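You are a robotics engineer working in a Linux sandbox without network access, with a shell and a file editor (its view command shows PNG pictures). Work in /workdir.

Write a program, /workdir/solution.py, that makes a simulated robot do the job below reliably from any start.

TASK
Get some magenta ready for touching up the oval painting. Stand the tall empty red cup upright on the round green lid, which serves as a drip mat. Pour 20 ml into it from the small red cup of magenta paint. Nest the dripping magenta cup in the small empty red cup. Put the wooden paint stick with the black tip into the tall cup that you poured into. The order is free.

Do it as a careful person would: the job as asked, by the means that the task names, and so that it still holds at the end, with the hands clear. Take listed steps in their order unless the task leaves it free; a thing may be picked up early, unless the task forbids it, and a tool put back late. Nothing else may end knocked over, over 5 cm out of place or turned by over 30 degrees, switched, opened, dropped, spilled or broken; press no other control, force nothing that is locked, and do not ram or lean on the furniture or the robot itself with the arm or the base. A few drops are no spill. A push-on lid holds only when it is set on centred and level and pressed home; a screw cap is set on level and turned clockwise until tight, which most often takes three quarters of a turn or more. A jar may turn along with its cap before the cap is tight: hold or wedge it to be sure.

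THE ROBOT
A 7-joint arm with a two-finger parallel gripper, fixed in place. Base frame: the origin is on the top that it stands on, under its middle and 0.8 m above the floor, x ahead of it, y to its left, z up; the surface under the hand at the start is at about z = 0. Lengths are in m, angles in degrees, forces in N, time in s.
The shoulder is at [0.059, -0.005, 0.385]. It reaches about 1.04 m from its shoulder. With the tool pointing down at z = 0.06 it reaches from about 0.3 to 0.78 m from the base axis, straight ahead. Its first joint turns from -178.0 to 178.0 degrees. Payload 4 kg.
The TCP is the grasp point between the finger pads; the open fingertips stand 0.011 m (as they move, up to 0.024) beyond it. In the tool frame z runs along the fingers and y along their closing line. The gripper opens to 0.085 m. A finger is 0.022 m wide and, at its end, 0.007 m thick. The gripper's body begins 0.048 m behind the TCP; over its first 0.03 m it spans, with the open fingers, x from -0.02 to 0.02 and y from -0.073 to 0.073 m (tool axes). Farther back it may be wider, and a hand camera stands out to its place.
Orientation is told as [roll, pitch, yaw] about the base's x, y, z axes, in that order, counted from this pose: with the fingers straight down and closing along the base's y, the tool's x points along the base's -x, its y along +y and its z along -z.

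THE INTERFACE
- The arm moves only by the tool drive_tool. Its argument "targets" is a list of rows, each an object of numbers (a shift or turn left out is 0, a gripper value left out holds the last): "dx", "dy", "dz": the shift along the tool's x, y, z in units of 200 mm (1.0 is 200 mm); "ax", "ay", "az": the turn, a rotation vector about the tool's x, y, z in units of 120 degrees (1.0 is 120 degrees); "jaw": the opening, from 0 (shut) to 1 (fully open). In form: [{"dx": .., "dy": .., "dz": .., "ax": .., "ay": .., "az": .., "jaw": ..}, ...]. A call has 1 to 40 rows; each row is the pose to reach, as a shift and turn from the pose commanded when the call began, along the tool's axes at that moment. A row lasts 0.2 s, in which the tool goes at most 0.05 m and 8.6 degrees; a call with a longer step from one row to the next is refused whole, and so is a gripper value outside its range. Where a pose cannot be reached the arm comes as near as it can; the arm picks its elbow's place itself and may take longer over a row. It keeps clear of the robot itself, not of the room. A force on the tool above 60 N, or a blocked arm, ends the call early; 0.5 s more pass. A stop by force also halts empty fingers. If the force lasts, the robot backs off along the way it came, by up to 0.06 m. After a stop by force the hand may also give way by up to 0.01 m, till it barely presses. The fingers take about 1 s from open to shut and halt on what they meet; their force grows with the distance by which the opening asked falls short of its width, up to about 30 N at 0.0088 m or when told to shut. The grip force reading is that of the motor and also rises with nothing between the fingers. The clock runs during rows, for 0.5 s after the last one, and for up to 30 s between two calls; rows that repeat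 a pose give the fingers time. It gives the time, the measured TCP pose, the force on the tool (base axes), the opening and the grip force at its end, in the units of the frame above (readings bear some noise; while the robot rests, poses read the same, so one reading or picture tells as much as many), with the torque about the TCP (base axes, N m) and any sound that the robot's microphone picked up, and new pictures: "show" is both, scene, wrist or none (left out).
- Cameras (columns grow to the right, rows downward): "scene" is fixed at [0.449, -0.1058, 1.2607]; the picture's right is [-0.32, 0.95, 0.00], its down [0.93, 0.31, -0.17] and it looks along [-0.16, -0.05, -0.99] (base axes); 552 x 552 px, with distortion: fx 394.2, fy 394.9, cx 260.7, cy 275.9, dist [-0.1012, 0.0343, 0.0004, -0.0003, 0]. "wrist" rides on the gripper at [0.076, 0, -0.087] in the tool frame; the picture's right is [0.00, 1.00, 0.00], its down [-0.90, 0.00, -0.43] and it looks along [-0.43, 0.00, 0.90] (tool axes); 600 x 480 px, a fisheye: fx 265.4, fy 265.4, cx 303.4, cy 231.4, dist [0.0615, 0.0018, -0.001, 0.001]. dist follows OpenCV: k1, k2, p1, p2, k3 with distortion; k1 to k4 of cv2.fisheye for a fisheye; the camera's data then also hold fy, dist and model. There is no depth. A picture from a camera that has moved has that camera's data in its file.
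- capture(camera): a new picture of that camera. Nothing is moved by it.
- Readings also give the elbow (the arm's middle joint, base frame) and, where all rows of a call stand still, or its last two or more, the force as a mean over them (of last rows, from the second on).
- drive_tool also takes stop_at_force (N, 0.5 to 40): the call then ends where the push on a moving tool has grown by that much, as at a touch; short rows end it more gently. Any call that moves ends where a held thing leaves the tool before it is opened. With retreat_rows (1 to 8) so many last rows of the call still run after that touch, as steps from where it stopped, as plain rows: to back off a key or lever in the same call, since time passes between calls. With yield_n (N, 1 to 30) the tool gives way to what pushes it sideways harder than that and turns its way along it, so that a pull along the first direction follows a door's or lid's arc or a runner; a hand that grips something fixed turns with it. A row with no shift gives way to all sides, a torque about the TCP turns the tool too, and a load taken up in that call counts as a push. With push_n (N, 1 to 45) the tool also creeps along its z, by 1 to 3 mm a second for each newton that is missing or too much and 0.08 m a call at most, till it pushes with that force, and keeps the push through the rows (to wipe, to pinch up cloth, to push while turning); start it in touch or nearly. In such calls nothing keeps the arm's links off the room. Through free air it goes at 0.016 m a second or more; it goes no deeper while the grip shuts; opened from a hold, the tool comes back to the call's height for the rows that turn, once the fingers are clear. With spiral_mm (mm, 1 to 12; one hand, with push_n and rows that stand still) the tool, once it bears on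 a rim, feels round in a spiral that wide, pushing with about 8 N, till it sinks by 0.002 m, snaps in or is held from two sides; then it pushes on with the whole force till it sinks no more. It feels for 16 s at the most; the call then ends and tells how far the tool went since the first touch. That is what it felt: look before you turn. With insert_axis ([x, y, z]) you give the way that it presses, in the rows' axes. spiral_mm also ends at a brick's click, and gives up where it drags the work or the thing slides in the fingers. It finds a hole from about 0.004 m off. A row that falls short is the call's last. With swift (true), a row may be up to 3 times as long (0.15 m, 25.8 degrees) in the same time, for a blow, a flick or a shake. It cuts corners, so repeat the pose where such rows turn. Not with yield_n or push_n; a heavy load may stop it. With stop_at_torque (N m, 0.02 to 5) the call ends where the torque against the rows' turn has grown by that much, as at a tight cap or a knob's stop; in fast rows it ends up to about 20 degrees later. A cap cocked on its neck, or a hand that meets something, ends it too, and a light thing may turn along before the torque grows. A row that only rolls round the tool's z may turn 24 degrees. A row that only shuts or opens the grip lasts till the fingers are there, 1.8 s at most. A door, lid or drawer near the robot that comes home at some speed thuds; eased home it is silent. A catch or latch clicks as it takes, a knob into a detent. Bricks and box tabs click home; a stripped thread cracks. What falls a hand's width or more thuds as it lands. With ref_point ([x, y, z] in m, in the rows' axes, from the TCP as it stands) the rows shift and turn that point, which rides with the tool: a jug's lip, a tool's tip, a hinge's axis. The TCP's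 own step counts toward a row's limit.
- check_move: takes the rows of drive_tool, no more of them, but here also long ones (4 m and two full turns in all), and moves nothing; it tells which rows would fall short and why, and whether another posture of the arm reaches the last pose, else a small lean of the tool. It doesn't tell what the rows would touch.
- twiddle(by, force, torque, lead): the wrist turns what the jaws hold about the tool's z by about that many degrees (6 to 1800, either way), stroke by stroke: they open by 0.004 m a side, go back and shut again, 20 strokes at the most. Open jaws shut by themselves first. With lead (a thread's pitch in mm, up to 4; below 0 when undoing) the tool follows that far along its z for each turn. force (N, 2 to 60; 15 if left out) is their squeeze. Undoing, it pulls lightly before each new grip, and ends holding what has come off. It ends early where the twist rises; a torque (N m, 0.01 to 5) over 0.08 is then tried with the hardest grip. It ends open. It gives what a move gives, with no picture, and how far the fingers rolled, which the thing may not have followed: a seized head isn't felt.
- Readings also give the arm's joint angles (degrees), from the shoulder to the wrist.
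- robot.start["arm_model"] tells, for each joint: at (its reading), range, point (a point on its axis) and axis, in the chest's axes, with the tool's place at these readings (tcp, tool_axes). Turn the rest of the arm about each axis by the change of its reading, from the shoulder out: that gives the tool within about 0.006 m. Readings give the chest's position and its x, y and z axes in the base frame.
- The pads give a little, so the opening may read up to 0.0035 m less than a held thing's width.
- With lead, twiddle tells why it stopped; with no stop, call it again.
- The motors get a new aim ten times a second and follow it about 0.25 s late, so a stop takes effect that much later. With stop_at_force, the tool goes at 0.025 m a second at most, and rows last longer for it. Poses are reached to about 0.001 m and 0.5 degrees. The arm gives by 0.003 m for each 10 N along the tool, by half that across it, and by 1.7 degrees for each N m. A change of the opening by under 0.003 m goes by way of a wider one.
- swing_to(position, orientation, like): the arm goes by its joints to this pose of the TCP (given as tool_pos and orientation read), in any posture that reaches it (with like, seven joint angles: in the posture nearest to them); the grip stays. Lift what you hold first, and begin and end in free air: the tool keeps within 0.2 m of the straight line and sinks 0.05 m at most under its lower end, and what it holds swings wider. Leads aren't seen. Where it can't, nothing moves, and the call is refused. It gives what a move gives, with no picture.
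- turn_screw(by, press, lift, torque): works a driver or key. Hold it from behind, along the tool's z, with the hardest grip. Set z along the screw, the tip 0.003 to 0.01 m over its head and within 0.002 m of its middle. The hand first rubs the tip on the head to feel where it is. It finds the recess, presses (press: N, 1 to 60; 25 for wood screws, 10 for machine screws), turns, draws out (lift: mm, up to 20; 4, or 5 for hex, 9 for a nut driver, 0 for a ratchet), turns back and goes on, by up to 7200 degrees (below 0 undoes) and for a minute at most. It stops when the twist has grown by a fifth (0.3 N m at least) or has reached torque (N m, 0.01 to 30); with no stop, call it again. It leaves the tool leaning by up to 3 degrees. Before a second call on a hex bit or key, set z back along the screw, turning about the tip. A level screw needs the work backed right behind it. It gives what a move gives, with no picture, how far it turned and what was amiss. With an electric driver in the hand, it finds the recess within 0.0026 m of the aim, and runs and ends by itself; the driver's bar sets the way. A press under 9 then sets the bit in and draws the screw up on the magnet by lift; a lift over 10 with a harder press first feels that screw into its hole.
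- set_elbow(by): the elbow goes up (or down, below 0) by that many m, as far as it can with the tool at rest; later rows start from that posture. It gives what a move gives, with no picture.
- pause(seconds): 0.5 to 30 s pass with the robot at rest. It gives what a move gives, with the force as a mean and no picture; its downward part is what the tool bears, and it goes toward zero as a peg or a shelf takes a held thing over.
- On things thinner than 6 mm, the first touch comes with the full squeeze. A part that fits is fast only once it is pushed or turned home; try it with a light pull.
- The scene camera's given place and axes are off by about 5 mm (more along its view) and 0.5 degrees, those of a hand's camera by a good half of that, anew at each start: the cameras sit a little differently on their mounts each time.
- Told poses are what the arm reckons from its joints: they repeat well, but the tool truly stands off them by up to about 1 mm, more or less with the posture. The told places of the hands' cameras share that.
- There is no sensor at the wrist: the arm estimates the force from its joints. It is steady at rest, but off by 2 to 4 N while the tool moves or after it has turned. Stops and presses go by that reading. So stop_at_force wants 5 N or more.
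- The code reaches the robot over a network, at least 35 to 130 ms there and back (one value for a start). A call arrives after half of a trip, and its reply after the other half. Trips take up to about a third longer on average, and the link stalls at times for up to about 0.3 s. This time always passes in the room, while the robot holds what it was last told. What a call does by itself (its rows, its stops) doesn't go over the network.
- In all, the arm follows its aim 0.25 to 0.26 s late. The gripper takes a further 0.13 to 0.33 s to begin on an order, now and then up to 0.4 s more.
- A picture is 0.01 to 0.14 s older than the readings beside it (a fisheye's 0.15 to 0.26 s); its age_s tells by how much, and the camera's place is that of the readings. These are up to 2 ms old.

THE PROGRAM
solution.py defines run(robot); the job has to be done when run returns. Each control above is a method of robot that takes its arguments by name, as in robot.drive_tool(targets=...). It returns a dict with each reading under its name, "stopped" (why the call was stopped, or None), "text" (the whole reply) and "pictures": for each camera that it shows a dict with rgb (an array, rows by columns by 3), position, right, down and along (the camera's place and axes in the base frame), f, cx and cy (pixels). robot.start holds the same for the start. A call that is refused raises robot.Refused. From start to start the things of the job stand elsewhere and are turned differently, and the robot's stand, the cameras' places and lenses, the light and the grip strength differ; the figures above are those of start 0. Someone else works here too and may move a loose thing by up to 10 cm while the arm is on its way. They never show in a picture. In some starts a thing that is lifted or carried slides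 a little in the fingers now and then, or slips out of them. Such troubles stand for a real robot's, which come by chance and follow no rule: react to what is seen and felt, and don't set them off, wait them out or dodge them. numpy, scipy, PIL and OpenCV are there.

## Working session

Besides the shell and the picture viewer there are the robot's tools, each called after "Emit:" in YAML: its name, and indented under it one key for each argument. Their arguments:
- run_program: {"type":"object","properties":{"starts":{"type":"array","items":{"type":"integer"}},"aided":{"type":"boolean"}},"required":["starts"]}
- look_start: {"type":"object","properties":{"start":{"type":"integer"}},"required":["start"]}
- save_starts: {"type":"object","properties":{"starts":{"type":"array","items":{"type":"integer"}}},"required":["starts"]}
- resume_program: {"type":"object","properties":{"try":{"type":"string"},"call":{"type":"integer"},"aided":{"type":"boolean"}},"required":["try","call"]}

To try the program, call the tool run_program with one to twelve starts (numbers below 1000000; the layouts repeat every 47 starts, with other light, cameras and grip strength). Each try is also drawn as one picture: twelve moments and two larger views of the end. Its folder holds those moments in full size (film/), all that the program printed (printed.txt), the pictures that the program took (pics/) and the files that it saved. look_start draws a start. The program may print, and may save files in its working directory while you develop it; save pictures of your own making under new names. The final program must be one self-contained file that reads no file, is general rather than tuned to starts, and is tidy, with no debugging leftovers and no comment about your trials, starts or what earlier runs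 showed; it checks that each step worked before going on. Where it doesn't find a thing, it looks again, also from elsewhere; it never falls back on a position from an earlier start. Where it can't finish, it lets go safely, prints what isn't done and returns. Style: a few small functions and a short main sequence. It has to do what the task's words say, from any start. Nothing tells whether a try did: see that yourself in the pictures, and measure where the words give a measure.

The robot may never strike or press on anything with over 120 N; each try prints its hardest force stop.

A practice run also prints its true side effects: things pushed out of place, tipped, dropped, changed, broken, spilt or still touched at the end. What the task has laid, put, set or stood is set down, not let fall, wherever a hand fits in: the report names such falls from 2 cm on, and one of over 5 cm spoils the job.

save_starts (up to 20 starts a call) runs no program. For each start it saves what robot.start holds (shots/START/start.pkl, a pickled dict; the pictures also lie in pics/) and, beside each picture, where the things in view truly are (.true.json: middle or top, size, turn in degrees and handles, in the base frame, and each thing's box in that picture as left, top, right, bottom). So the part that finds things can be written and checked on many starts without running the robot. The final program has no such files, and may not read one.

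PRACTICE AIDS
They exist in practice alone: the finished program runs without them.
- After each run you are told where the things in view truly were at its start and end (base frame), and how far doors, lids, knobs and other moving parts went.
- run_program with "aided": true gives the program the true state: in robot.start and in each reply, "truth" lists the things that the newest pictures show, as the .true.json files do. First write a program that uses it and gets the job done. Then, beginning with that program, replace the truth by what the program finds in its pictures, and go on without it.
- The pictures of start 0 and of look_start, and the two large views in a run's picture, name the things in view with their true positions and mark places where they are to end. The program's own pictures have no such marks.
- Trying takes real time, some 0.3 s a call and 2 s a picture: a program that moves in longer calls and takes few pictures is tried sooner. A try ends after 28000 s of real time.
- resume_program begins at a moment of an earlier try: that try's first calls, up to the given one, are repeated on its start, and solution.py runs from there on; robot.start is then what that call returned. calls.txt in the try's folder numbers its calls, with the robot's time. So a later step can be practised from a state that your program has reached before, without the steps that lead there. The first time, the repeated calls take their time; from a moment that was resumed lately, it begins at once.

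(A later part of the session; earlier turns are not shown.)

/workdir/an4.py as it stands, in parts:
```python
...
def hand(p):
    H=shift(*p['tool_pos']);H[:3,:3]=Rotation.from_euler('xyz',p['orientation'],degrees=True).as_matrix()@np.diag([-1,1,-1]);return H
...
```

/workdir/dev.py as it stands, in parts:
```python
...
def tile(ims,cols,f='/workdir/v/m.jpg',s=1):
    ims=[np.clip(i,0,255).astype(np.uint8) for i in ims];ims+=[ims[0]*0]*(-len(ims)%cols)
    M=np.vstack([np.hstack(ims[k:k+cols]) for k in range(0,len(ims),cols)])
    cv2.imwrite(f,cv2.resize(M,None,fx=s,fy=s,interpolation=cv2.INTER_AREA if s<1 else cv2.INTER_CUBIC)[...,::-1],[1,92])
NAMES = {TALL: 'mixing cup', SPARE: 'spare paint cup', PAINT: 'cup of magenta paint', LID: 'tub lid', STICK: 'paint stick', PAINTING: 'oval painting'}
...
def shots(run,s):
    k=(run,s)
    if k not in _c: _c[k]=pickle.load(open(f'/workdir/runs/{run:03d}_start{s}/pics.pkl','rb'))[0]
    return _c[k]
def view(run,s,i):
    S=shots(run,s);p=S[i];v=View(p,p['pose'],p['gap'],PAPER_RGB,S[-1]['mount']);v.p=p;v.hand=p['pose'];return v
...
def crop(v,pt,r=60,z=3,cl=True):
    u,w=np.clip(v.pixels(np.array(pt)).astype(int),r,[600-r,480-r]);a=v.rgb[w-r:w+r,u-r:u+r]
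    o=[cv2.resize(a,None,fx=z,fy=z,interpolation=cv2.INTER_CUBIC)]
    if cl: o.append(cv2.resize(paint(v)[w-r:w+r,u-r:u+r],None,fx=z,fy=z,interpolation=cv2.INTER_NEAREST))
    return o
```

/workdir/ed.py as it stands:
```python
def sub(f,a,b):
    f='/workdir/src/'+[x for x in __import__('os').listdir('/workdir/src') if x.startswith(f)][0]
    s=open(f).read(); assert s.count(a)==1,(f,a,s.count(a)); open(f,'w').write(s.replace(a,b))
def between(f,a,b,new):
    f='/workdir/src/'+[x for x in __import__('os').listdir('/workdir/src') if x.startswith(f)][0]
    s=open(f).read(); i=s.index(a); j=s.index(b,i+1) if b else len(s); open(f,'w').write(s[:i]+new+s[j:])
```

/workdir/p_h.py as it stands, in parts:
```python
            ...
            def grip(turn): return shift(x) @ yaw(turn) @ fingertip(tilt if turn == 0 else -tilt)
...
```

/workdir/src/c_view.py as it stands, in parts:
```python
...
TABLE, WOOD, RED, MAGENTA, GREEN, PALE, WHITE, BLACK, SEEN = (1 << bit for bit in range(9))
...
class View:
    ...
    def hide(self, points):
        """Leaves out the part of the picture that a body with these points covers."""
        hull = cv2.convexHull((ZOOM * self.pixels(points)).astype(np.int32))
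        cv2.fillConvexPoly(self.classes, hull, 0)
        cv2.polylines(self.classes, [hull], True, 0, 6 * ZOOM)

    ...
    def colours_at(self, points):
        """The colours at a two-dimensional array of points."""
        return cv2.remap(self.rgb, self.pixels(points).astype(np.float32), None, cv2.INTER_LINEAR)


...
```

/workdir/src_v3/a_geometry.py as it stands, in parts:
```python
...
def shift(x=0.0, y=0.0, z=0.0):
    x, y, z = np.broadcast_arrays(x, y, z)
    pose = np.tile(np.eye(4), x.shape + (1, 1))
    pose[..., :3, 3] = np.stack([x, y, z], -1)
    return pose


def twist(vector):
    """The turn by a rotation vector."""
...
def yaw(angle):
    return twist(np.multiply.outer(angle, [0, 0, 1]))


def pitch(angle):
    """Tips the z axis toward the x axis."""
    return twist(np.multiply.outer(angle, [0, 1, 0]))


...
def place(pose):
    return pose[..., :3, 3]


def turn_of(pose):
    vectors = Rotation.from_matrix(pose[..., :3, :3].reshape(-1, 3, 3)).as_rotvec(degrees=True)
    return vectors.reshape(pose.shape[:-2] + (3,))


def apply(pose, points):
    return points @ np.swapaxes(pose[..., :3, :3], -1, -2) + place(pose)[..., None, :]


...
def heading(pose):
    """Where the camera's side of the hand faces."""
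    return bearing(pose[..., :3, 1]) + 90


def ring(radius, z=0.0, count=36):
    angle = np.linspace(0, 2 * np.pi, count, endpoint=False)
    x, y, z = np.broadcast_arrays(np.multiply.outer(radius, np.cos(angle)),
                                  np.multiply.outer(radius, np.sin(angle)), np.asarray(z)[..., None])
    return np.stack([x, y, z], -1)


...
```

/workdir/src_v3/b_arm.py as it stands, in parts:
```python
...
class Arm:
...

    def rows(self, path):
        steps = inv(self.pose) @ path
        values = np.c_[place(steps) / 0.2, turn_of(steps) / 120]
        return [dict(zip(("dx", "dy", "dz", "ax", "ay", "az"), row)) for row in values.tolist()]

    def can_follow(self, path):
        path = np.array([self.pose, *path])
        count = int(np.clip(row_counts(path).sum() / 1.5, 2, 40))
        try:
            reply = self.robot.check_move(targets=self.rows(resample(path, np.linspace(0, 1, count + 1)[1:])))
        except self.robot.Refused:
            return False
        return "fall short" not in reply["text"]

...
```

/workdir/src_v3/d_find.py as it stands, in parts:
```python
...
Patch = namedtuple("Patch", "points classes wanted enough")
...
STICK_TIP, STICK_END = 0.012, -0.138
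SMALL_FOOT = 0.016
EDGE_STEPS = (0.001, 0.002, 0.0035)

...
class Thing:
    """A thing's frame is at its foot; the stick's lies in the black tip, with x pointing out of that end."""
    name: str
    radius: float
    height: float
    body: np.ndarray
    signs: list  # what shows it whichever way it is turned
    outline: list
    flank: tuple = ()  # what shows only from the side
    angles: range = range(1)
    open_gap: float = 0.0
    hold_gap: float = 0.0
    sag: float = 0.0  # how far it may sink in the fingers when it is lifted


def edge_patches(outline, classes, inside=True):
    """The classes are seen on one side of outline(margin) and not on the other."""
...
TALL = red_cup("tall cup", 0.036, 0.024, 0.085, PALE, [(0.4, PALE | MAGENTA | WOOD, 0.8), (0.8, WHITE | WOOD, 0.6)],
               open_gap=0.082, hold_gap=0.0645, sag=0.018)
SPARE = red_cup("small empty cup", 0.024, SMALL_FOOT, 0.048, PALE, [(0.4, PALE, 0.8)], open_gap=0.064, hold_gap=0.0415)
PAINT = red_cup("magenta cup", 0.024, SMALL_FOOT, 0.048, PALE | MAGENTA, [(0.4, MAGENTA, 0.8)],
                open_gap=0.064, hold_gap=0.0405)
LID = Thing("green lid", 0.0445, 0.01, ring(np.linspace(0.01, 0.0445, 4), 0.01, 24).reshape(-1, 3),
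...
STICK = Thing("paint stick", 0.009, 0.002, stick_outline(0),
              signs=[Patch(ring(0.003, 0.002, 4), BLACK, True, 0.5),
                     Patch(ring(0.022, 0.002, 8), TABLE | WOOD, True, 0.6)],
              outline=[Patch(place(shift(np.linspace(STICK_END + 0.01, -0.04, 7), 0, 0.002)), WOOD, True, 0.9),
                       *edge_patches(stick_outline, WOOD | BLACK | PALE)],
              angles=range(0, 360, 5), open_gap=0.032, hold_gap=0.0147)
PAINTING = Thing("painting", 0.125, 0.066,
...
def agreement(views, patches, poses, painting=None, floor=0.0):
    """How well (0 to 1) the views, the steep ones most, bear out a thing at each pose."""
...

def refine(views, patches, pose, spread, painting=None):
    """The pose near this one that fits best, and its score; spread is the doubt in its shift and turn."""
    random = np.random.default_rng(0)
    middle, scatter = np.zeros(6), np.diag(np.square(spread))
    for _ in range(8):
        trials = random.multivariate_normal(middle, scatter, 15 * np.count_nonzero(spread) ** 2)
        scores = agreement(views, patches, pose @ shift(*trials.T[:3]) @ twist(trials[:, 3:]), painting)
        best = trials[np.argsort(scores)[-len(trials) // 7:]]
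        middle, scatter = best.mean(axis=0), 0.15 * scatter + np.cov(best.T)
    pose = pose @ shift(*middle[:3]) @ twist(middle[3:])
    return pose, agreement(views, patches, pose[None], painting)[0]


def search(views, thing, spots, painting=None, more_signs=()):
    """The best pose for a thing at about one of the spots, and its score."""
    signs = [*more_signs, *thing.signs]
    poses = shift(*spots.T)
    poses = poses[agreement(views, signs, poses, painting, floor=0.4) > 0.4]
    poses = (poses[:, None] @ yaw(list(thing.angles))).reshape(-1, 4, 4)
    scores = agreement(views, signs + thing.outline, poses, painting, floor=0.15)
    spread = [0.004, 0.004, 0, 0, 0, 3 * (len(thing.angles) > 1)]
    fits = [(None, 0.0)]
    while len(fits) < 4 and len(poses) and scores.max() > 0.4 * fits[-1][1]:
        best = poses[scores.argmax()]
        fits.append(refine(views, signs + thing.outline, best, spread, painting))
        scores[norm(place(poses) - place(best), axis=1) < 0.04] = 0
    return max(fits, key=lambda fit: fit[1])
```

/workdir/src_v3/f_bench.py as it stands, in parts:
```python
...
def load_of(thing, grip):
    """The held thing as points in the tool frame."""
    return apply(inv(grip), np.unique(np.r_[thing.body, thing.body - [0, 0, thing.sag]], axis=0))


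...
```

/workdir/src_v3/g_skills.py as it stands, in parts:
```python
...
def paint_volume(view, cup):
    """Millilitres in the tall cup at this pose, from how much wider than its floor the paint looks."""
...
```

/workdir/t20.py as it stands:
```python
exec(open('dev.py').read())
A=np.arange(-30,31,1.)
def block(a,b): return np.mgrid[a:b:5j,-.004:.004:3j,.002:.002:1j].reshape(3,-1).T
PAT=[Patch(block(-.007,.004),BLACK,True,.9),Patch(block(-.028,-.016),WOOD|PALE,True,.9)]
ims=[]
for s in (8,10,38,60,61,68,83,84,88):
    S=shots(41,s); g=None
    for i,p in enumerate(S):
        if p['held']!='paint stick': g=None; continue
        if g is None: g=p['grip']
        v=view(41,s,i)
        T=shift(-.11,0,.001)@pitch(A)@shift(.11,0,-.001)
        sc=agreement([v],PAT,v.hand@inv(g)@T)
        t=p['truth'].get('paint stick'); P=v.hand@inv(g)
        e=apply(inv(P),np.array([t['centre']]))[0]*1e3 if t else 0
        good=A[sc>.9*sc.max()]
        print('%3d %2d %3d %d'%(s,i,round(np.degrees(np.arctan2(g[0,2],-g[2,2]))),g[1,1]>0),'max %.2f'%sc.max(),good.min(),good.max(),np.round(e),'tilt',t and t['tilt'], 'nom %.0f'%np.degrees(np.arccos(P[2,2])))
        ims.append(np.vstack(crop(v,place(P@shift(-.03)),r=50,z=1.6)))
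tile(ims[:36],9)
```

View /workdir/v/m.jpg

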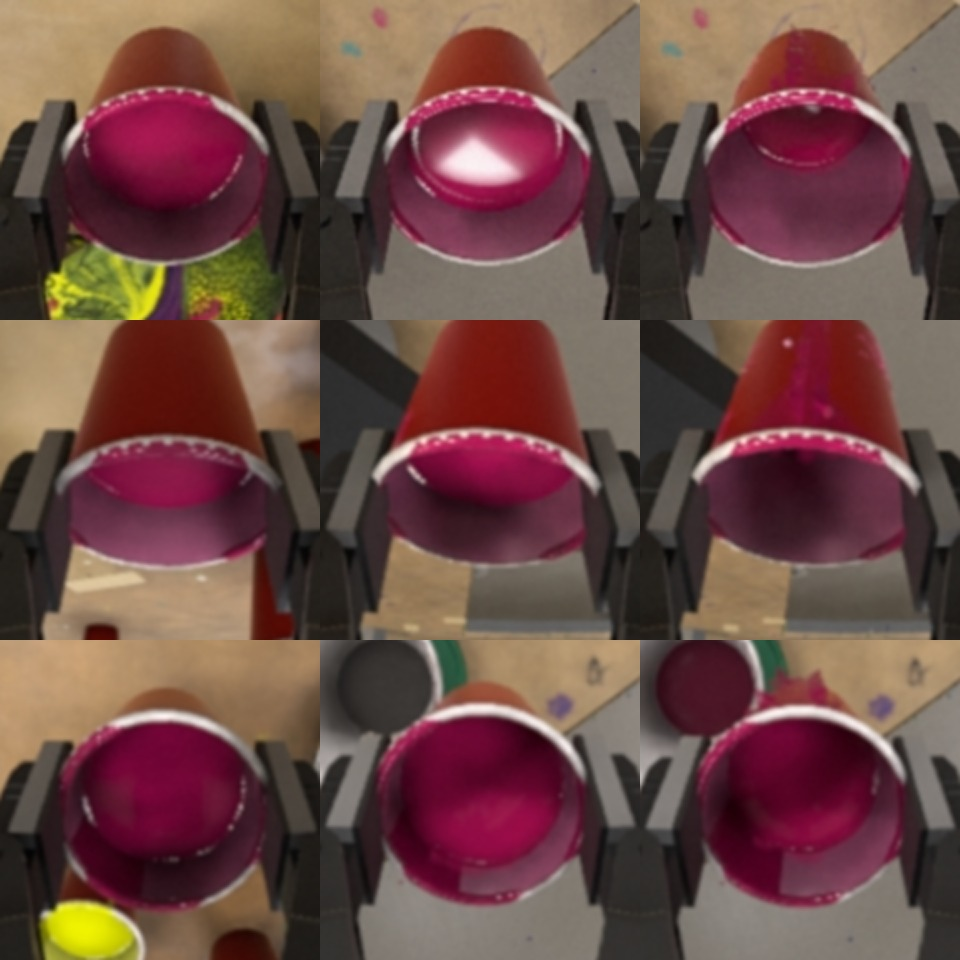

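```bash
cd /workdir && sed -i 's/A\[sc>.9\*sc.max()\]/A[sc>=.9*sc.max()]/' t20.py && python3 t20.py
```

```text
  8 34 -15 1 max 0.00 -30.0 30.0 [-62.  -1.   1.] tilt 2 nom 1
  8 35 -15 1 max 0.00 -30.0 30.0 [-63.  -2.   1.] tilt 10 nom 10
 10 38 -15 0 max 0.72 -27.0 6.0 [-62.  -0.   1.] tilt 1 nom 0
 10 42 -15 0 max 0.95 -24.0 -18.0 [-63.   1.   1.] tilt 0 nom 0
 10 46 -15 0 max 0.72 -28.0 -22.0 [-63.   0.   1.] tilt 1 nom 0
 38 35  30 1 max 0.11 -1.0 0.0 [-62.   1.   1.] tilt 0 nom 0
 38 36  30 1 max 0.95 0.0 0.0 [-61.   1.   1.] tilt 55 nom 55
 38 52 -30 0 max 1.00 -2.0 18.0 [-60.   1.   1.] tilt 1 nom 1
 38 68  15 0 max 1.00 0.0 6.0 [-62.   2.   1.] tilt 0 nom 1
 38 69  15 0 max 0.94 -3.0 6.0 [-62.   0.   0.] tilt 10 nom 10
 60 34  15 1 max 0.55 -1.0 1.0 [-62.  -1.   1.] tilt 1 nom 1
 60 35  15 1 max 0.90 0.0 0.0 [-62.  -0.   0.] tilt 40 nom 40
 61 34  15 0 max 0.95 3.0 3.0 [-63.   0.   1.] tilt 0 nom 0
 61 35  15 0 max 1.00 -1.0 4.0 [-62.   1.   2.] tilt 10 nom 10
 68 34 -15 0 max 0.37 15.0 27.0 [-67.  -1.   1.] tilt 0 nom 0
 68 35 -15 0 max 0.36 18.0 28.0 [-67.  -1.  -2.] tilt 37 nom 40
 83 34  30 0 max 1.00 -2.0 5.0 [-60.  -1.  -1.] tilt 2 nom 1
 83 62  30 0 max 1.00 -3.0 1.0 [-61.  -0.   1.] tilt 1 nom 1
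 83 66  30 0 max 1.00 -6.0 2.0 [-62.  -0.   1.] tilt 0 nom nan
 83 67  30 0 max 1.00 -5.0 2.0 [-62.   0.   1.] tilt 5 nom 5
 84 49  30 1 max 0.12 0.0 0.0 [-60.  -1.   1.] tilt 1 nom 1
 84 50  30 1 max 0.88 -1.0 0.0 [-60.  -0.   1.] tilt 55 nom 55
 88 34 -30 1 max 0.00 -30.0 30.0 [-62.   0.   0.] tilt 0 nom 0
 88 35 -30 1 max 0.00 -30.0 30.0 [-62.  -0.  -4.] tilt 1 nom 5/workdir/t20.py:17: RuntimeWarning: invalid value encountered in arccos
  print('%3d %2d %3d %d'%(s,i,round(np.degrees(np.arctan2(g[0,2],-g[2,2]))),g[1,1]>0),'max %.2f'%sc.max(),good.min(),good.max(),np.round(e),'tilt',t and t['tilt'], 'nom %.0f'%np.degrees(np.arccos(P[2,2])))
```

View /workdir/v/m.jpg

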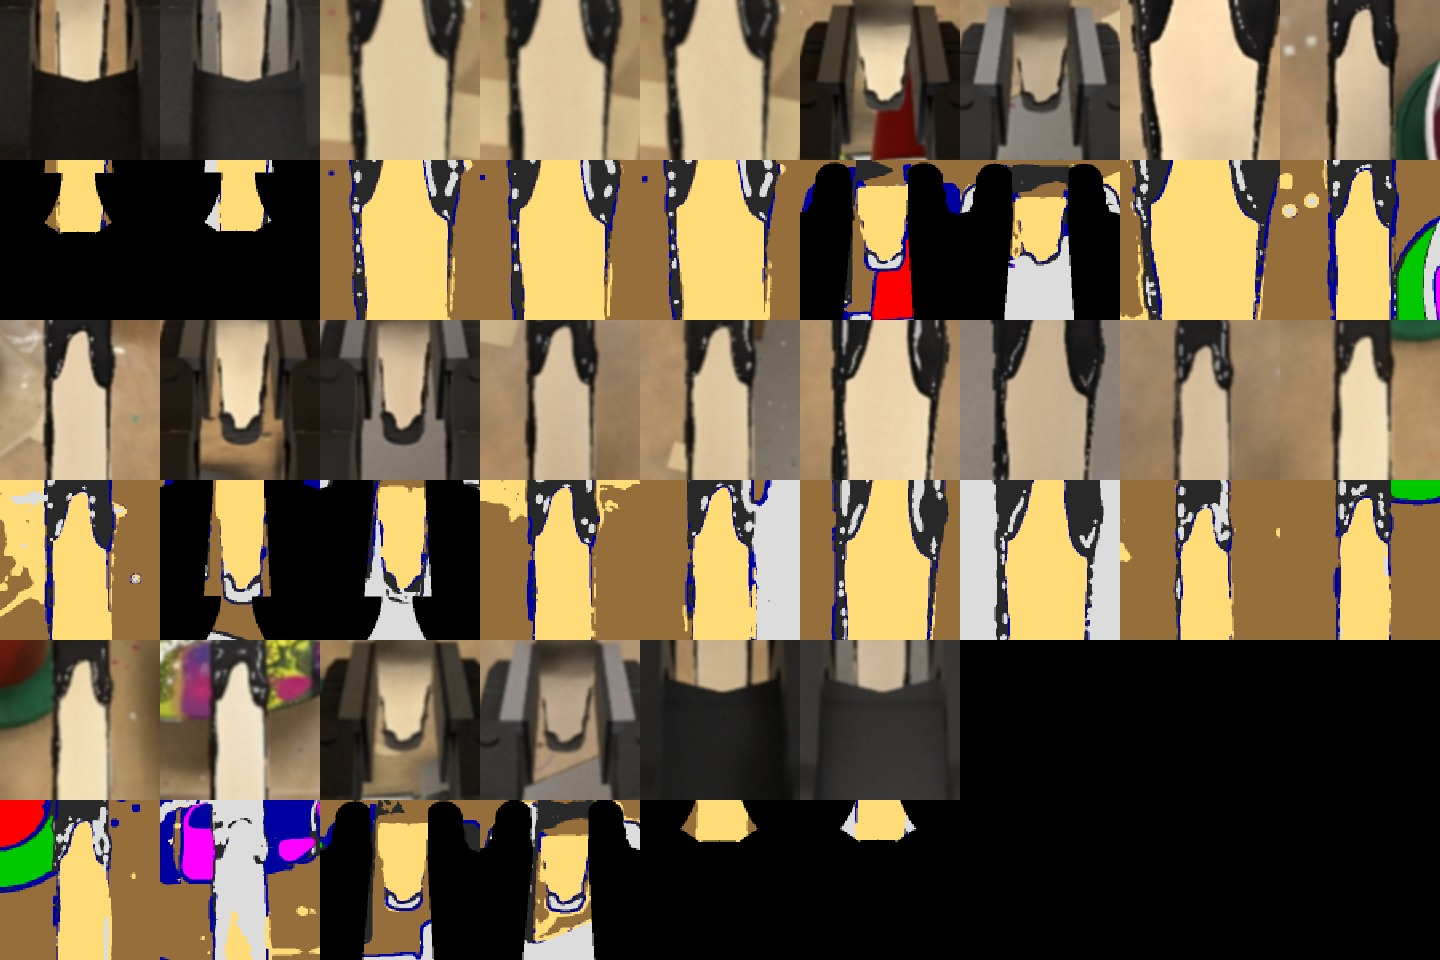

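```bash
cd /workdir && cp -r src src_v4 && cat > e1.py <<'E'
from ed import *
# rows keep counting past half a turn
between('b',"    def rows(self, path):","    def can_follow",'''    def rows(self, path):
        steps = inv(self.pose) @ path
        turns = turn_of(steps)
        for before, turn in zip(turns, turns[1:]):
            if norm(turn - before) > 180:
                turn *= 1 - 360 / norm(turn)  # goes on past half a turn instead of jumping back
        values = np.c_[place(steps) / 0.2, turns / 120]
        return [dict(zip(("dx", "dy", "dz", "ax", "ay", "az"), row)) for row in values.tolist()]

''')
between('d',"def refine(","def search(",'''def best_near(score, pose, spread):
    """The pose near this one that scores best, and its score; spread is the doubt in its shift and turn."""
    random = np.random.default_rng(0)
    mean, scatter = np.zeros(6), np.diag(np.square(spread))
    for _ in range(8):
        trials = random.multivariate_normal(mean, scatter, 15 * np.count_nonzero(spread) ** 2)
        best = trials[np.argsort(score(pose @ shift(*trials.T[:3]) @ twist(trials[:, 3:])))[-len(trials) // 7:]]
        mean, scatter = best.mean(axis=0), 0.15 * scatter + np.cov(best.T)
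    pose = pose @ shift(*mean[:3]) @ twist(mean[3:])
    return pose, score(pose[None])[0]


def refine(views, patches, pose, spread, painting=None):
    return best_near(lambda poses: agreement(views, patches, poses, painting), pose, spread)


''')
sub('d','''SMALL_FOOT = 0.016
''','')
sub('d','0.024, SMALL_FOOT, 0.048, PALE, [','0.024, 0.016, 0.048, PALE, [')
sub('d','0.024, SMALL_FOOT, 0.048, PALE | MAGENTA, [(0.4, MAGENTA, 0.8)],\n                open_gap=0.064, hold_gap=0.0405)',
 '0.024, 0.016, 0.048, PALE | MAGENTA, [(0.4, MAGENTA, 0.8)],\n                open_gap=0.064, hold_gap=0.0405, marks=ring(np.arange(0.019, 0.0281, 0.0005), 0.048, 60))')
sub('d','''    sag: float = 0.0  # how far it may sink in the fingers when it is lifted
''','''    sag: float = 0.0  # how far it may sink in the fingers when it is lifted
    marks: np.ndarray = None  # lines of points across a pattern on it that shows while it is held
    axis: tuple = (0, 0, 1)
''')
sub('d','''              angles=range(0, 360, 5), open_gap=0.032, hold_gap=0.0147)''','''              angles=range(0, 360, 5), open_gap=0.032, hold_gap=0.0166, axis=(1, 0, 0),
              marks=place(shift(np.arange(-0.03, 0.008, 0.001)[:, None], np.linspace(-0.006, 0.006, 13), 0.002)))''')
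open('src/d_find.py','a').write('''

def pattern(view, thing, poses):
    """How the brightness changes along the marks of a thing at each pose."""
    green = view.colours_at(apply(poses, thing.marks.reshape(-1, 3)))[..., 1]
    changes = np.diff(np.log(green + 20).reshape(-1, *thing.marks.shape[:2]), axis=1)
    return changes / np.sqrt(np.square(changes).sum(axis=1, keepdims=True) + 0.02)


def track(view, thing, known, hand, grip):
    """The grip with which a held thing's pattern best matches the known one, and how well (0 to 1)."""
    def likeness(hands):
        return (pattern(view, thing, hands @ inv(grip)) * known).sum(axis=(1, 2)) / np.square(known).sum()

    slides = shift(*np.outer(np.arange(-0.016, 0.0161, 0.001), thing.axis @ grip[:3, :3]).T)
    slipped = (hand @ pitch(np.arange(-32, 33, 2))[:, None] @ slides).reshape(-1, 4, 4)
    starts = (hand, slipped[likeness(slipped).argmax()])
    steady, moved = (best_near(likeness, start, [0.001, 0.001, 0.001, 1, 1, 1]) for start in starts)
    fitted, score = moved if moved[1] > steady[1] + 0.08 else steady
    return grip @ inv(fitted) @ hand, score
''')
E
PYTHONPATH=. python3 e1.py && cat > t21.py <<'E'
exec(open('dev.py').read())
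import re
TH=PAINT if sys.argv[1]=='p' else STICK
def d(g,g2):
    c=inv(g2)@g; ax=np.array(TH.axis,float); far=np.array([[0,0,0.]]) 
    return 'p%+.0f r%+.0f,%+.0f end %.0fmm'%(turn_of(c)[1],turn_of(c)[0],turn_of(c)[2],1e3*norm(place(inv(g))-place(inv(g2))))
for f in sorted(glob.glob('runs/04[01]_*/pics.pkl')):
    r,s=map(int,re.findall(r'(\d+)_start(\d+)',f)[0])
    S=shots(r,s); g=None; o=[]
    for i,p in enumerate(S):
        if p['held']!=TH.name: g=None; continue
        v=view(r,s,i); t=p['truth'][NAMES[TH]]; c=apply(inv(v.hand),np.array([t['centre']]))[0]
        if g is None:
            g=p['grip']; ref=pattern(v,TH,(v.hand@inv(g))[None]); c0=c
            o.append('\n  lean %d %d'%(round(np.degrees(np.arctan2((yaw(-heading(g))@g)[0,2],-g[2,2]))),g[1,1]>0)); continue
        t1=time.time(); g1,s1=track(v,TH,ref,v.hand,g); t1=time.time()-t1
        gw=g@pitch(15); g2,s2=track(v,TH,ref,v.hand,gw)
        o.append('\n     %d: %s %.2f | from wrong: %s %.2f (true %.0fmm) %.1fs'%(i,d(g,g1),s1,d(g,g2),s2,1e3*norm(c-c0),t1))
    if o: print(r,s,*o)
E
(python3 t21.py p > o1.txt & python3 t21.py s > o2.txt; wait); cat o2.txt o1.txt
```

```text
40 35 
  lean 15 0 
     39: p-4 r-1,-1 end 10mm 0.78 | from wrong: p-7 r-0,-1 end 9mm 0.79 (true 6mm) 0.7s
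41 10 
  lean -15 0 
  lean -15 0 
  lean -15 0
41 38 
  lean -30 1 
     36: p-0 r+1,-0 end 2mm 0.97 | from wrong: p-0 r+1,+0 end 6mm 0.97 (true 1mm) 0.6s 
  lean -30 0 
  lean 15 0 
     69: p-0 r+1,-0 end 2mm 0.72 | from wrong: p+3 r-1,-1 end 3mm 0.72 (true 2mm) 0.6s
41 60 
  lean -15 1 
     35: p-0 r+0,-0 end 1mm 0.97 | from wrong: p-0 r+0,-0 end 2mm 0.97 (true 1mm) 0.8s
41 61 
  lean 15 0 
     35: p+2 r+0,+0 end 5mm 0.49 | from wrong: p+3 r+1,+0 end 4mm 0.49 (true 1mm) 0.8s
41 68 
  lean -15 0 
     35: p-1 r+4,-1 end 3mm 0.94 | from wrong: p-1 r+4,-0 end 3mm 0.94 (true 3mm) 0.9s
41 8 
  lean 15 1 
     35: p+7 r+4,+1 end 20mm 0.50 | from wrong: p+8 r+3,+0 end 20mm 0.49 (true 1mm) 0.9s
41 83 
  lean 30 0 
  lean 30 0 
  lean 30 0 
     67: p-2 r-3,-4 end 2mm 0.74 | from wrong: p-1 r-3,-4 end 3mm 0.75 (true 1mm) 0.9s
41 84 
  lean -30 1 
     50: p-0 r+1,+0 end 3mm 0.98 | from wrong: p-0 r+1,+0 end 2mm 0.98 (true 0mm) 0.6s
41 88 
  lean 30 1 
     35: p+19 r+0,-3 end 38mm 0.50 | from wrong: p+8 r+1,-0 end 21mm 0.52 (true 4mm) 0.8s
40 10 
  lean 20 0 
     27: p-0 r+0,+0 end 0mm 0.88 | from wrong: p-0 r+0,+0 end 0mm 0.88 (true 0mm) 2.2s 
     28: p+1 r-0,+0 end 2mm 0.90 | from wrong: p+1 r-0,+0 end 2mm 0.90 (true 1mm) 1.6s 
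  lean 20 0 
     35: p-0 r-1,+0 end 1mm 0.88 | from wrong: p-0 r-1,+0 end 1mm 0.88 (true 1mm) 2.3s 
  lean 20 0 
     42: p+0 r-1,+0 end 1mm 0.92 | from wrong: p+0 r-1,+0 end 1mm 0.92 (true 1mm) 1.9s
40 3 
  lean 20 0 
     32: p+0 r+1,-0 end 1mm 0.86 | from wrong: p-10 r-0,-1 end 9mm 0.75 (true 1mm) 1.8s 
     33: p+0 r+0,+0 end 1mm 0.85 | from wrong: p-10 r-0,-1 end 8mm 0.75 (true 1mm) 1.8s 
     34: p+1 r+1,+0 end 1mm 0.84 | from wrong: p-0 r+1,+0 end 0mm 0.84 (true 1mm) 1.3s 
     35: p+2 r+2,-1 end 2mm 0.85 | from wrong: p+3 r+2,-1 end 2mm 0.85 (true 1mm) 1.8s 
     36: p+2 r+3,-1 end 3mm 0.80 | from wrong: p+2 r+3,-0 end 3mm 0.80 (true 2mm) 2.5s 
     37: p+3 r+2,-0 end 3mm 0.77 | from wrong: p+5 r+3,+0 end 5mm 0.78 (true 3mm) 2.0s 
     38: p+4 r+2,-0 end 4mm 0.79 | from wrong: p+5 r+4,-0 end 5mm 0.81 (true 2mm) 1.8s
40 35 
  lean 20 0 
     29: p-0 r-1,+1 end 1mm 0.89 | from wrong: p-0 r-1,+1 end 1mm 0.89 (true 1mm) 2.2s 
     30: p-1 r-2,+0 end 2mm 0.85 | from wrong: p-1 r-2,+0 end 2mm 0.85 (true 1mm) 1.8s 
     31: p+2 r+3,+1 end 2mm 0.78 | from wrong: p-5 r+1,-0 end 6mm 0.70 (true 2mm) 1.9s 
     32: p+3 r+3,+1 end 3mm 0.77 | from wrong: p-10 r+0,-1 end 10mm 0.58 (true 3mm) 1.7s 
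     33: p+3 r+2,+0 end 2mm 0.73 | from wrong: p-9 r-1,-0 end 10mm 0.53 (true 4mm) 1.4s
40 8 
  lean 20 0 
     26: p+1 r+3,+1 end 4mm 0.79 | from wrong: p-12 r+0,-0 end 9mm 0.61 (true 2mm) 2.2s 
     27: p+4 r+3,+1 end 5mm 0.45 | from wrong: p-14 r-4,-4 end 11mm 0.42 (true 4mm) 1.7s 
     28: p+1 r+5,+1 end 6mm 0.39 | from wrong: p-16 r-3,-4 end 12mm 0.46 (true 3mm) 1.7s 
     29: p+3 r+2,-1 end 4mm 0.45 | from wrong: p-14 r+6,+3 end 13mm 0.45 (true 3mm) 1.7s 
     30: p+5 r+5,+1 end 5mm 0.47 | from wrong: p-16 r-3,-4 end 13mm 0.38 (true 4mm) 1.3s 
     31: p-20 r-4,-2 end 17mm 0.42 | from wrong: p-16 r-5,-3 end 14mm 0.42 (true 5mm) 1.5s 
     32: p+2 r+0,+1 end 3mm 0.33 | from wrong: p-17 r-4,-3 end 15mm 0.38 (true 5mm) 1.4s 
     33: p+24 r-1,+1 end 21mm 0.33 | from wrong: p-17 r-1,-1 end 17mm 0.34 (true 5mm) 1.6s 
     34: p+24 r+0,-3 end 20mm 0.34 | from wrong: p-15 r+3,+1 end 15mm 0.33 (true 7mm) 1.5s 
     35: p+25 r+0,-4 end 22mm 0.35 | from wrong: p-15 r+2,-0 end 15mm 0.33 (true 6mm) 1.5s
41 10 
  lean -20 0 
     30: p-0 r-0,-0 end 1mm 0.91 | from wrong: p-0 r-0,-0 end 1mm 0.91 (true 1mm) 1.5s 
     31: p-0 r-1,-0 end 1mm 0.80 | from wrong: p-0 r-1,-0 end 1mm 0.80 (true 1mm) 1.6s 
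     32: p-0 r+0,-0 end 2mm 0.90 | from wrong: p-0 r+0,-0 end 2mm 0.90 (true 1mm) 1.5s 
     33: p-0 r-0,-0 end 1mm 0.90 | from wrong: p-0 r-0,-0 end 1mm 0.90 (true 1mm) 1.7s
41 38 
  lean 0 0 
     27: p-0 r+0,+0 end 1mm 0.86 | from wrong: p-0 r+0,+0 end 1mm 0.86 (true 1mm) 2.2s 
     28: p-0 r+1,+0 end 1mm 0.67 | from wrong: p-0 r+1,+0 end 1mm 0.67 (true 1mm) 1.4s 
     29: p-0 r-0,-0 end 0mm 0.85 | from wrong: p-0 r-0,-0 end 0mm 0.85 (true 1mm) 1.4s 
     30: p+0 r+0,-0 end 0mm 0.85 | from wrong: p+0 r+0,-0 end 0mm 0.85 (true 1mm) 1.6s
41 60 
  lean 0 0 
     26: p+0 r-1,-0 end 1mm 0.69 | from wrong: p+0 r-1,-0 end 1mm 0.69 (true 1mm) 1.9s 
     27: p-0 r+0,-1 end 1mm 0.77 | from wrong: p-0 r+0,-1 end 1mm 0.77 (true 1mm) 2.0s 
     28: p-1 r-0,-1 end 0mm 0.76 | from wrong: p-1 r-0,-1 end 0mm 0.76 (true 1mm) 1.5s 
     29: p-0 r-0,-0 end 1mm 0.86 | from wrong: p-0 r-0,-0 end 1mm 0.86 (true 0mm) 1.7s
41 61 
  lean -10 0 
     26: p-0 r+0,-0 end 1mm 0.72 | from wrong: p+6 r-0,-1 end 6mm 0.60 (true 1mm) 1.7s 
     27: p+0 r-0,-0 end 1mm 0.78 | from wrong: p+0 r-0,-0 end 1mm 0.78 (true 1mm) 1.8s 
     28: p+0 r+0,-0 end 1mm 0.85 | from wrong: p+0 r+0,+0 end 1mm 0.85 (true 1mm) 1.9s 
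     29: p-0 r-0,+0 end 1mm 0.87 | from wrong: p-0 r-0,+0 end 1mm 0.87 (true 1mm) 1.3s
41 63 
  lean 10 0 
     38: p-0 r+1,+0 end 1mm 0.86 | from wrong: p-0 r+0,+0 end 1mm 0.86 (true 2mm) 2.2s 
     39: p-0 r+0,-0 end 1mm 0.82 | from wrong: p-0 r+0,-0 end 1mm 0.82 (true 1mm) 1.6s 
     40: p-0 r+1,-0 end 1mm 0.84 | from wrong: p-0 r+1,-0 end 1mm 0.84 (true 1mm) 1.9s 
     41: p-0 r-1,+0 end 2mm 0.85 | from wrong: p-0 r-1,+0 end 2mm 0.85 (true 1mm) 1.9s 
     42: p+10 r-0,-0 end 9mm 0.81 | from wrong: p+10 r-0,-0 end 9mm 0.81 (true 5mm) 2.4s 
     43: p+10 r-0,-0 end 9mm 0.81 | from wrong: p+10 r-0,-0 end 9mm 0.81 (true 5mm) 1.7s 
     44: p+30 r+2,+0 end 26mm 0.70 | from wrong: p+11 r-4,-1 end 19mm 0.29 (true 13mm) 2.0s 
     45: p+30 r+3,-0 end 26mm 0.65 | from wrong: p+14 r+1,-3 end 14mm 0.44 (true 12mm) 1.9s
41 68 
  lean -10 0 
     26: p+0 r-0,-0 end 1mm 0.90 | from wrong: p+0 r-0,-0 end 1mm 0.90 (true 1mm) 2.0s 
     27: p-0 r+0,-0 end 1mm 0.84 | from wrong: p-0 r+0,-0 end 1mm 0.84 (true 1mm) 2.3s 
     28: p+0 r-0,-0 end 0mm 0.89 | from wrong: p+0 r-0,-0 end 0mm 0.89 (true 1mm) 1.3s 
     29: p-0 r-0,+0 end 1mm 0.84 | from wrong: p-0 r-0,+0 end 1mm 0.84 (true 2mm) 1.8s
41 79 
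  lean -20 0 
     26: p-0 r-0,-0 end 1mm 0.82 | from wrong: p-0 r-0,-0 end 1mm 0.82 (true 1mm) 2.2s 
     27: p-0 r-1,+0 end 2mm 0.75 | from wrong: p-0 r-1,+0 end 2mm 0.75 (true 2mm) 1.5s 
     28: p-0 r-0,-0 end 2mm 0.83 | from wrong: p-0 r-0,-0 end 2mm 0.83 (true 2mm) 1.6s 
     29: p+0 r-0,-0 end 0mm 0.91 | from wrong: p+0 r-0,-0 end 0mm 0.91 (true 1mm) 2.1s
41 8 
  lean 0 0 
     26: p+0 r-0,+0 end 1mm 0.85 | from wrong: p+0 r-0,+0 end 1mm 0.85 (true 1mm) 2.1s 
     27: p-0 r+1,+0 end 1mm 0.77 | from wrong: p-0 r+1,+0 end 1mm 0.78 (true 1mm) 1.4s 
     28: p+0 r-0,+0 end 1mm 0.87 | from wrong: p+0 r-0,+0 end 1mm 0.87 (true 1mm) 1.7s 
     29: p+0 r+0,+0 end 1mm 0.87 | from wrong: p+0 r+0,+0 end 1mm 0.87 (true 1mm) 1.6s
41 83 
  lean 0 0 
     26: p+0 r+0,+0 end 0mm 0.87 | from wrong: p+0 r+0,+0 end 0mm 0.87 (true 1mm) 2.0s 
     27: p-0 r+1,+0 end 1mm 0.67 | from wrong: p-0 r+1,+0 end 1mm 0.67 (true 1mm) 1.4s 
     28: p-0 r-0,+0 end 0mm 0.78 | from wrong: p-0 r-0,+0 end 0mm 0.78 (true 1mm) 1.7s 
     29: p+0 r-0,-0 end 1mm 0.75 | from wrong: p+0 r-0,-0 end 1mm 0.75 (true 1mm) 1.6s
41 84 
  lean 0 0 
     41: p-0 r-0,+0 end 1mm 0.81 | from wrong: p-0 r-0,+0 end 1mm 0.81 (true 0mm) 1.2s 
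     42: p+0 r-0,-0 end 1mm 0.80 | from wrong: p+0 r-0,-0 end 1mm 0.80 (true 0mm) 1.3s 
     43: p+0 r+0,-0 end 1mm 0.80 | from wrong: p+0 r+0,-0 end 1mm 0.80 (true 1mm) 1.3s 
     44: p+0 r-0,-0 end 0mm 0.86 | from wrong: p+0 r-0,-0 end 0mm 0.86 (true 1mm) 1.3s
41 88 
  lean -20 0 
     26: p-1 r-4,+1 end 3mm 0.86 | from wrong: p-1 r-4,+1 end 3mm 0.86 (true 2mm) 1.8s 
     27: p-1 r-3,+1 end 2mm 0.85 | from wrong: p-1 r-3,+1 end 2mm 0.85 (true 2mm) 1.3s 
     28: p-1 r-4,+1 end 3mm 0.86 | from wrong: p-1 r-4,+1 end 3mm 0.86 (true 1mm) 2.0s 
     29: p-1 r-4,+1 end 3mm 0.88 | from wrong: p-1 r-4,+1 end 3mm 0.88 (true 1mm) 1.4s
```

```bash
cd /workdir && cat > e2.py <<'E'
from ed import *
between('d',"def pattern(",None,'''def pattern(view, thing, poses):
    """How the brightness changes along the marks of a thing at each pose, as unit vectors."""
    points = apply(poses, thing.marks.reshape(-1, 3))
    green = np.log(view.colours_at(points)[..., 1] + 20).reshape(-1, *thing.marks.shape[:2])
    changes = np.diff(green, axis=1)
    changes = (changes / np.sqrt(np.square(changes).sum(axis=1, keepdims=True) + 0.02)).reshape(len(poses), -1)
    return changes / norm(changes, axis=1, keepdims=True).clip(min=2)


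def track(view, thing, known, hand, grip):
    """The grip with which a held thing's pattern best matches the known one, and how well (0 to 1)."""
    def likeness(hands):
        return pattern(view, thing, hands @ inv(grip)) @ known

    play = [0.001, 0.001, 0.001, 1, 1, 1]
    steady = best_near(likeness, hand, play)
    slides = shift(*np.outer(np.arange(-0.016, 0.0161, 0.002), thing.axis @ grip[:3, :3]).T)
    slips = (pitch(np.arange(-32, 33, 2))[:, None] @ slides).reshape(-1, 4, 4)
    slipped = np.concatenate([hand @ shift(y=side) @ slips for side in (-0.0012, 0, 0.0012)])
    moved = best_near(likeness, slipped[likeness(slipped).argmax()], play)
    fitted, score = moved if moved[1] > steady[1] + 0.08 else steady
    return grip @ inv(fitted) @ hand, score
''')
E
PYTHONPATH=. python3 e2.py && sed -i 's/(v.hand@inv(g))\[None\]);/(v.hand@inv(g))[None])[0];/' t21.py && (python3 t21.py p > o1.txt & python3 t21.py s > o2.txt; wait); grep -v lean o2.txt;  grep -v lean o1.txt | awk '/^4/{print;next} {split($0,a," "); if (a[6]<0.75 || a[14]<0.75 || a[5]+0>2 || a[13]+0>2) print}'
```

```text
40 35 
     39: p-4 r-2,-1 end 10mm 0.78 | from wrong: p-7 r-0,-1 end 9mm 0.79 (true 6mm) 1.2s
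41 10 
41 38 
     36: p-0 r+1,+0 end 2mm 0.98 | from wrong: p-0 r+1,+0 end 7mm 0.98 (true 1mm) 1.0s 
     69: p+0 r-0,-1 end 1mm 0.72 | from wrong: p-1 r+2,+1 end 4mm 0.73 (true 2mm) 1.0s
41 60 
     35: p-0 r+0,+0 end 1mm 0.97 | from wrong: p-0 r+0,+0 end 2mm 0.97 (true 1mm) 1.2s
41 61 
     35: p+2 r-1,+0 end 4mm 0.50 | from wrong: p-4 r-3,-0 end 11mm 0.48 (true 1mm) 1.2s
41 68 
     35: p-1 r+4,-1 end 3mm 0.94 | from wrong: p-1 r+3,-0 end 3mm 0.93 (true 3mm) 1.6s
41 8 
     35: p+7 r+4,+1 end 20mm 0.22 | from wrong: p+7 r+4,+1 end 21mm 0.22 (true 1mm) 1.4s
41 83 
     67: p-1 r-3,-4 end 3mm 0.74 | from wrong: p-2 r-3,-3 end 5mm 0.74 (true 1mm) 1.3s
41 84 
     50: p-0 r+1,+0 end 2mm 0.99 | from wrong: p-0 r+1,+0 end 1mm 0.99 (true 0mm) 1.0s
41 88 
     35: p-4 r+1,+0 end 12mm 0.08 | from wrong: p-16 r-3,+2 end 33mm 0.09 (true 4mm) 2.4s
40 10 
40 3 
     36: p+2 r+3,-1 end 3mm 0.80 | from wrong: p+2 r+3,-0 end 3mm 0.80 (true 2mm) 2.7s 
     37: p+3 r+2,-0 end 3mm 0.77 | from wrong: p+5 r+4,+0 end 5mm 0.78 (true 3mm) 2.6s 
     38: p+3 r+3,-0 end 4mm 0.79 | from wrong: p+6 r+3,-0 end 5mm 0.80 (true 2mm) 2.6s
40 35 
     31: p+3 r+3,+1 end 2mm 0.78 | from wrong: p-10 r-0,-1 end 10mm 0.61 (true 2mm) 2.7s 
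     32: p+2 r+3,+1 end 3mm 0.77 | from wrong: p+6 r+1,+0 end 4mm 0.71 (true 3mm) 2.6s 
     33: p+3 r+2,+0 end 2mm 0.73 | from wrong: p+7 r+1,+0 end 5mm 0.66 (true 4mm) 2.4s
40 8 
     26: p+1 r+3,+1 end 4mm 0.79 | from wrong: p+1 r+3,+1 end 4mm 0.79 (true 2mm) 2.9s 
     27: p+5 r+4,+2 end 5mm 0.46 | from wrong: p-14 r-3,-3 end 11mm 0.42 (true 4mm) 2.6s 
     28: p-1 r+4,+0 end 5mm 0.39 | from wrong: p-16 r-2,-3 end 12mm 0.47 (true 3mm) 2.4s 
     29: p+3 r+3,-0 end 4mm 0.45 | from wrong: p-14 r+6,+3 end 13mm 0.46 (true 3mm) 3.3s 
     30: p+4 r+4,+0 end 4mm 0.46 | from wrong: p-16 r-3,-4 end 14mm 0.39 (true 4mm) 2.1s 
     31: p+2 r-0,+0 end 2mm 0.37 | from wrong: p-16 r-6,-3 end 14mm 0.43 (true 5mm) 2.9s 
     32: p+2 r-0,+1 end 3mm 0.38 | from wrong: p-17 r-5,-3 end 15mm 0.39 (true 5mm) 2.5s 
     33: p-16 r+1,+0 end 18mm 0.36 | from wrong: p-9 r+1,+2 end 12mm 0.36 (true 5mm) 2.6s 
     34: p+1 r-0,-0 end 1mm 0.29 | from wrong: p-15 r+3,+1 end 15mm 0.34 (true 7mm) 2.4s 
     35: p+1 r+0,-0 end 1mm 0.30 | from wrong: p-14 r+4,+1 end 15mm 0.35 (true 6mm) 1.8s
41 10 
41 38 
     28: p-0 r+1,+0 end 1mm 0.67 | from wrong: p-0 r+1,+0 end 1mm 0.67 (true 1mm) 2.3s 
41 60 
     26: p+0 r-1,-0 end 1mm 0.69 | from wrong: p+0 r-1,-0 end 1mm 0.69 (true 1mm) 2.5s 
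41 61 
     26: p-0 r+0,-0 end 1mm 0.72 | from wrong: p-0 r+0,-0 end 1mm 0.72 (true 1mm) 3.0s 
41 63 
     42: p+10 r-0,-0 end 9mm 0.80 | from wrong: p+10 r-0,-0 end 9mm 0.80 (true 5mm) 1.5s 
     43: p+10 r-0,-0 end 9mm 0.80 | from wrong: p+10 r-0,-0 end 9mm 0.80 (true 5mm) 2.8s 
     44: p+30 r+2,+0 end 26mm 0.69 | from wrong: p+18 r+0,+0 end 16mm 0.39 (true 13mm) 2.7s 
     45: p+14 r+2,-4 end 14mm 0.47 | from wrong: p+15 r+2,-4 end 14mm 0.47 (true 12mm) 3.2s
41 68 
41 79 
     27: p-0 r-1,+0 end 2mm 0.74 | from wrong: p-0 r-1,+0 end 2mm 0.74 (true 2mm) 2.9s 
41 8 
41 83 
     27: p-0 r+1,+0 end 1mm 0.67 | from wrong: p-0 r+1,+0 end 1mm 0.67 (true 1mm) 2.2s 
41 84 
41 88 
     26: p-1 r-4,+1 end 3mm 0.85 | from wrong: p-1 r-4,+1 end 3mm 0.84 (true 2mm) 2.4s 
     28: p-1 r-4,+1 end 3mm 0.85 | from wrong: p-1 r-4,+1 end 3mm 0.84 (true 1mm) 2.1s 
     29: p-1 r-4,+1 end 3mm 0.87 | from wrong: p-1 r-4,+1 end 3mm 0.87 (true 1mm) 1.8s
```

```bash
cd /workdir && cat t8.py; cat > t22.py <<'E'
exec(open('dev.py').read())
ims=[]
for r,s,i in [(41,10,32),(41,8,28),(41,88,28),(41,61,28),(41,38,29),(41,60,28),(41,68,28),(41,79,28),(41,83,28),(41,84,43),(41,63,40),(40,35,31)]:
    v=view(r,s,i); P=v.p['poses']['tall cup']; v.hide(apply(v.hand,load_of(PAINT,v.p['grip'])))
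    P,sc=refine([v],TALL.outline,P,[.003,.003,0,0,0,0])
    d=place(v.pose)-place(P)
    print(r,s,i,'%.2f'%sc,'angle %.0f'%np.degrees(np.arctan2(norm(d[:2]),d[2])),'h %.2f'%d[2],'gate %.2f'%agreement([v], [Patch(ring(0.014, 0.01, 24), MAGENTA | RED, True, 1)], P[None])[0],'%.1f'%paint_volume(v,P))
    ims.append(np.vstack(crop(v,place(P@shift(z=.06)),r=65,z=1.8)))
tile(ims,6)
E
python3 t22.py
```

```text
from dev import *
class FakeArm: gap=.085
def mk(f):
    V,T=load(f);b=Bench(FakeArm());b.clutter=Clutter(V[:10])
    for th in (PAINTING,TALL,PAINT,SPARE,LID,STICK): b.search_table(th,V[:10])
    for v in V[10:]: b.clutter.carve(v)
    return b,V,T
def hmap(b,T,S):
    C=b.clutter;H=np.zeros(C.table.shape);ij=np.round((S[:,:2]-C.cells[0,0,0,:2])/.01).astype(int);np.maximum.at(H,tuple(ij.T),S[:,2])
    im=cv2.applyColorMap((np.clip(H/.27,0,1)*255).astype(np.uint8),cv2.COLORMAP_TURBO)[...,::-1].copy();im[(H==0)]=255;im[(H==0)&~C.table]=180
    im=cv2.resize(im,None,fx=3,fy=3,interpolation=cv2.INTER_NEAREST)
    for n,t in T.items(): cv2.circle(im,(int((t['centre'][1]+1.005)*300),int((t['centre'][0]+.305)*300)),int(min(t.get('size',[0,0])[:2])*150),(255,0,255) if 'mix' in n else (0,0,0),1)
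    return im
def fmt(r): return '%5.2f/%4.0f/%-2d'%(r[0][0],swivel(r[0][1].way_in[-1]),len(r)) if r else '     -       '
if __name__=='__main__':
    ims=[]
    for f in sorted(glob.glob(sys.argv[1])):
        b,V,T=mk(f);print(f);t=time.time()
        ims.append(hmap(b,T,b.room().tree.data))
        def show(th,grips,jobs):
            room=b.room(th);R=[ranked(room,th,taking_moves(b,th,g),True) for g,_ in grips]
            grips=[g for g,r in zip(grips,R) if r or th is not STICK];R=[r for r in R if r or th is not STICK]
            print(' take',*map(fmt,R))
            for j in jobs: room=b.room(th,j.target);print(' job ',*[fmt(job_ranking(b,room,j,g)) for g,_ in grips])
        show(TALL,cradle_grips(),[STAND])
        b.poses[TALL]=b.poses[LID]@shift(z=.01)
        show(PAINT,rim_grips(-20,-10,0,10,20),[POUR,NEST])
        show(STICK,stick_grips(),[DIP]);print(' %.0fs'%(time.time()-t))
    tile(ims,3)
41 10 32 0.90 angle 19 h 0.28 gate 0.70 0.0
41 8 28 0.74 angle 15 h 0.31 gate 0.99 19.0
41 88 28 0.91 angle 18 h 0.28 gate 0.78 20.7
41 61 28 0.90 angle 16 h 0.30 gate 0.99 20.1
41 38 29 0.92 angle 14 h 0.31 gate 0.99 17.6
41 60 28 0.87 angle 4 h 0.25 gate 0.99 19.5
41 68 28 0.92 angle 16 h 0.30 gate 0.99 18.5
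41 79 28 0.98 angle 10 h 0.21 gate 0.99 20.1
41 83 28 0.98 angle 4 h 0.24 gate 0.99 18.4
41 84 43 0.92 angle 17 h 0.24 gate 0.99 17.8
41 63 40 0.92 angle 11 h 0.27 gate 0.99 4.7
40 35 31 0.90 angle 12 h 0.33 gate 0.99 9.6
```

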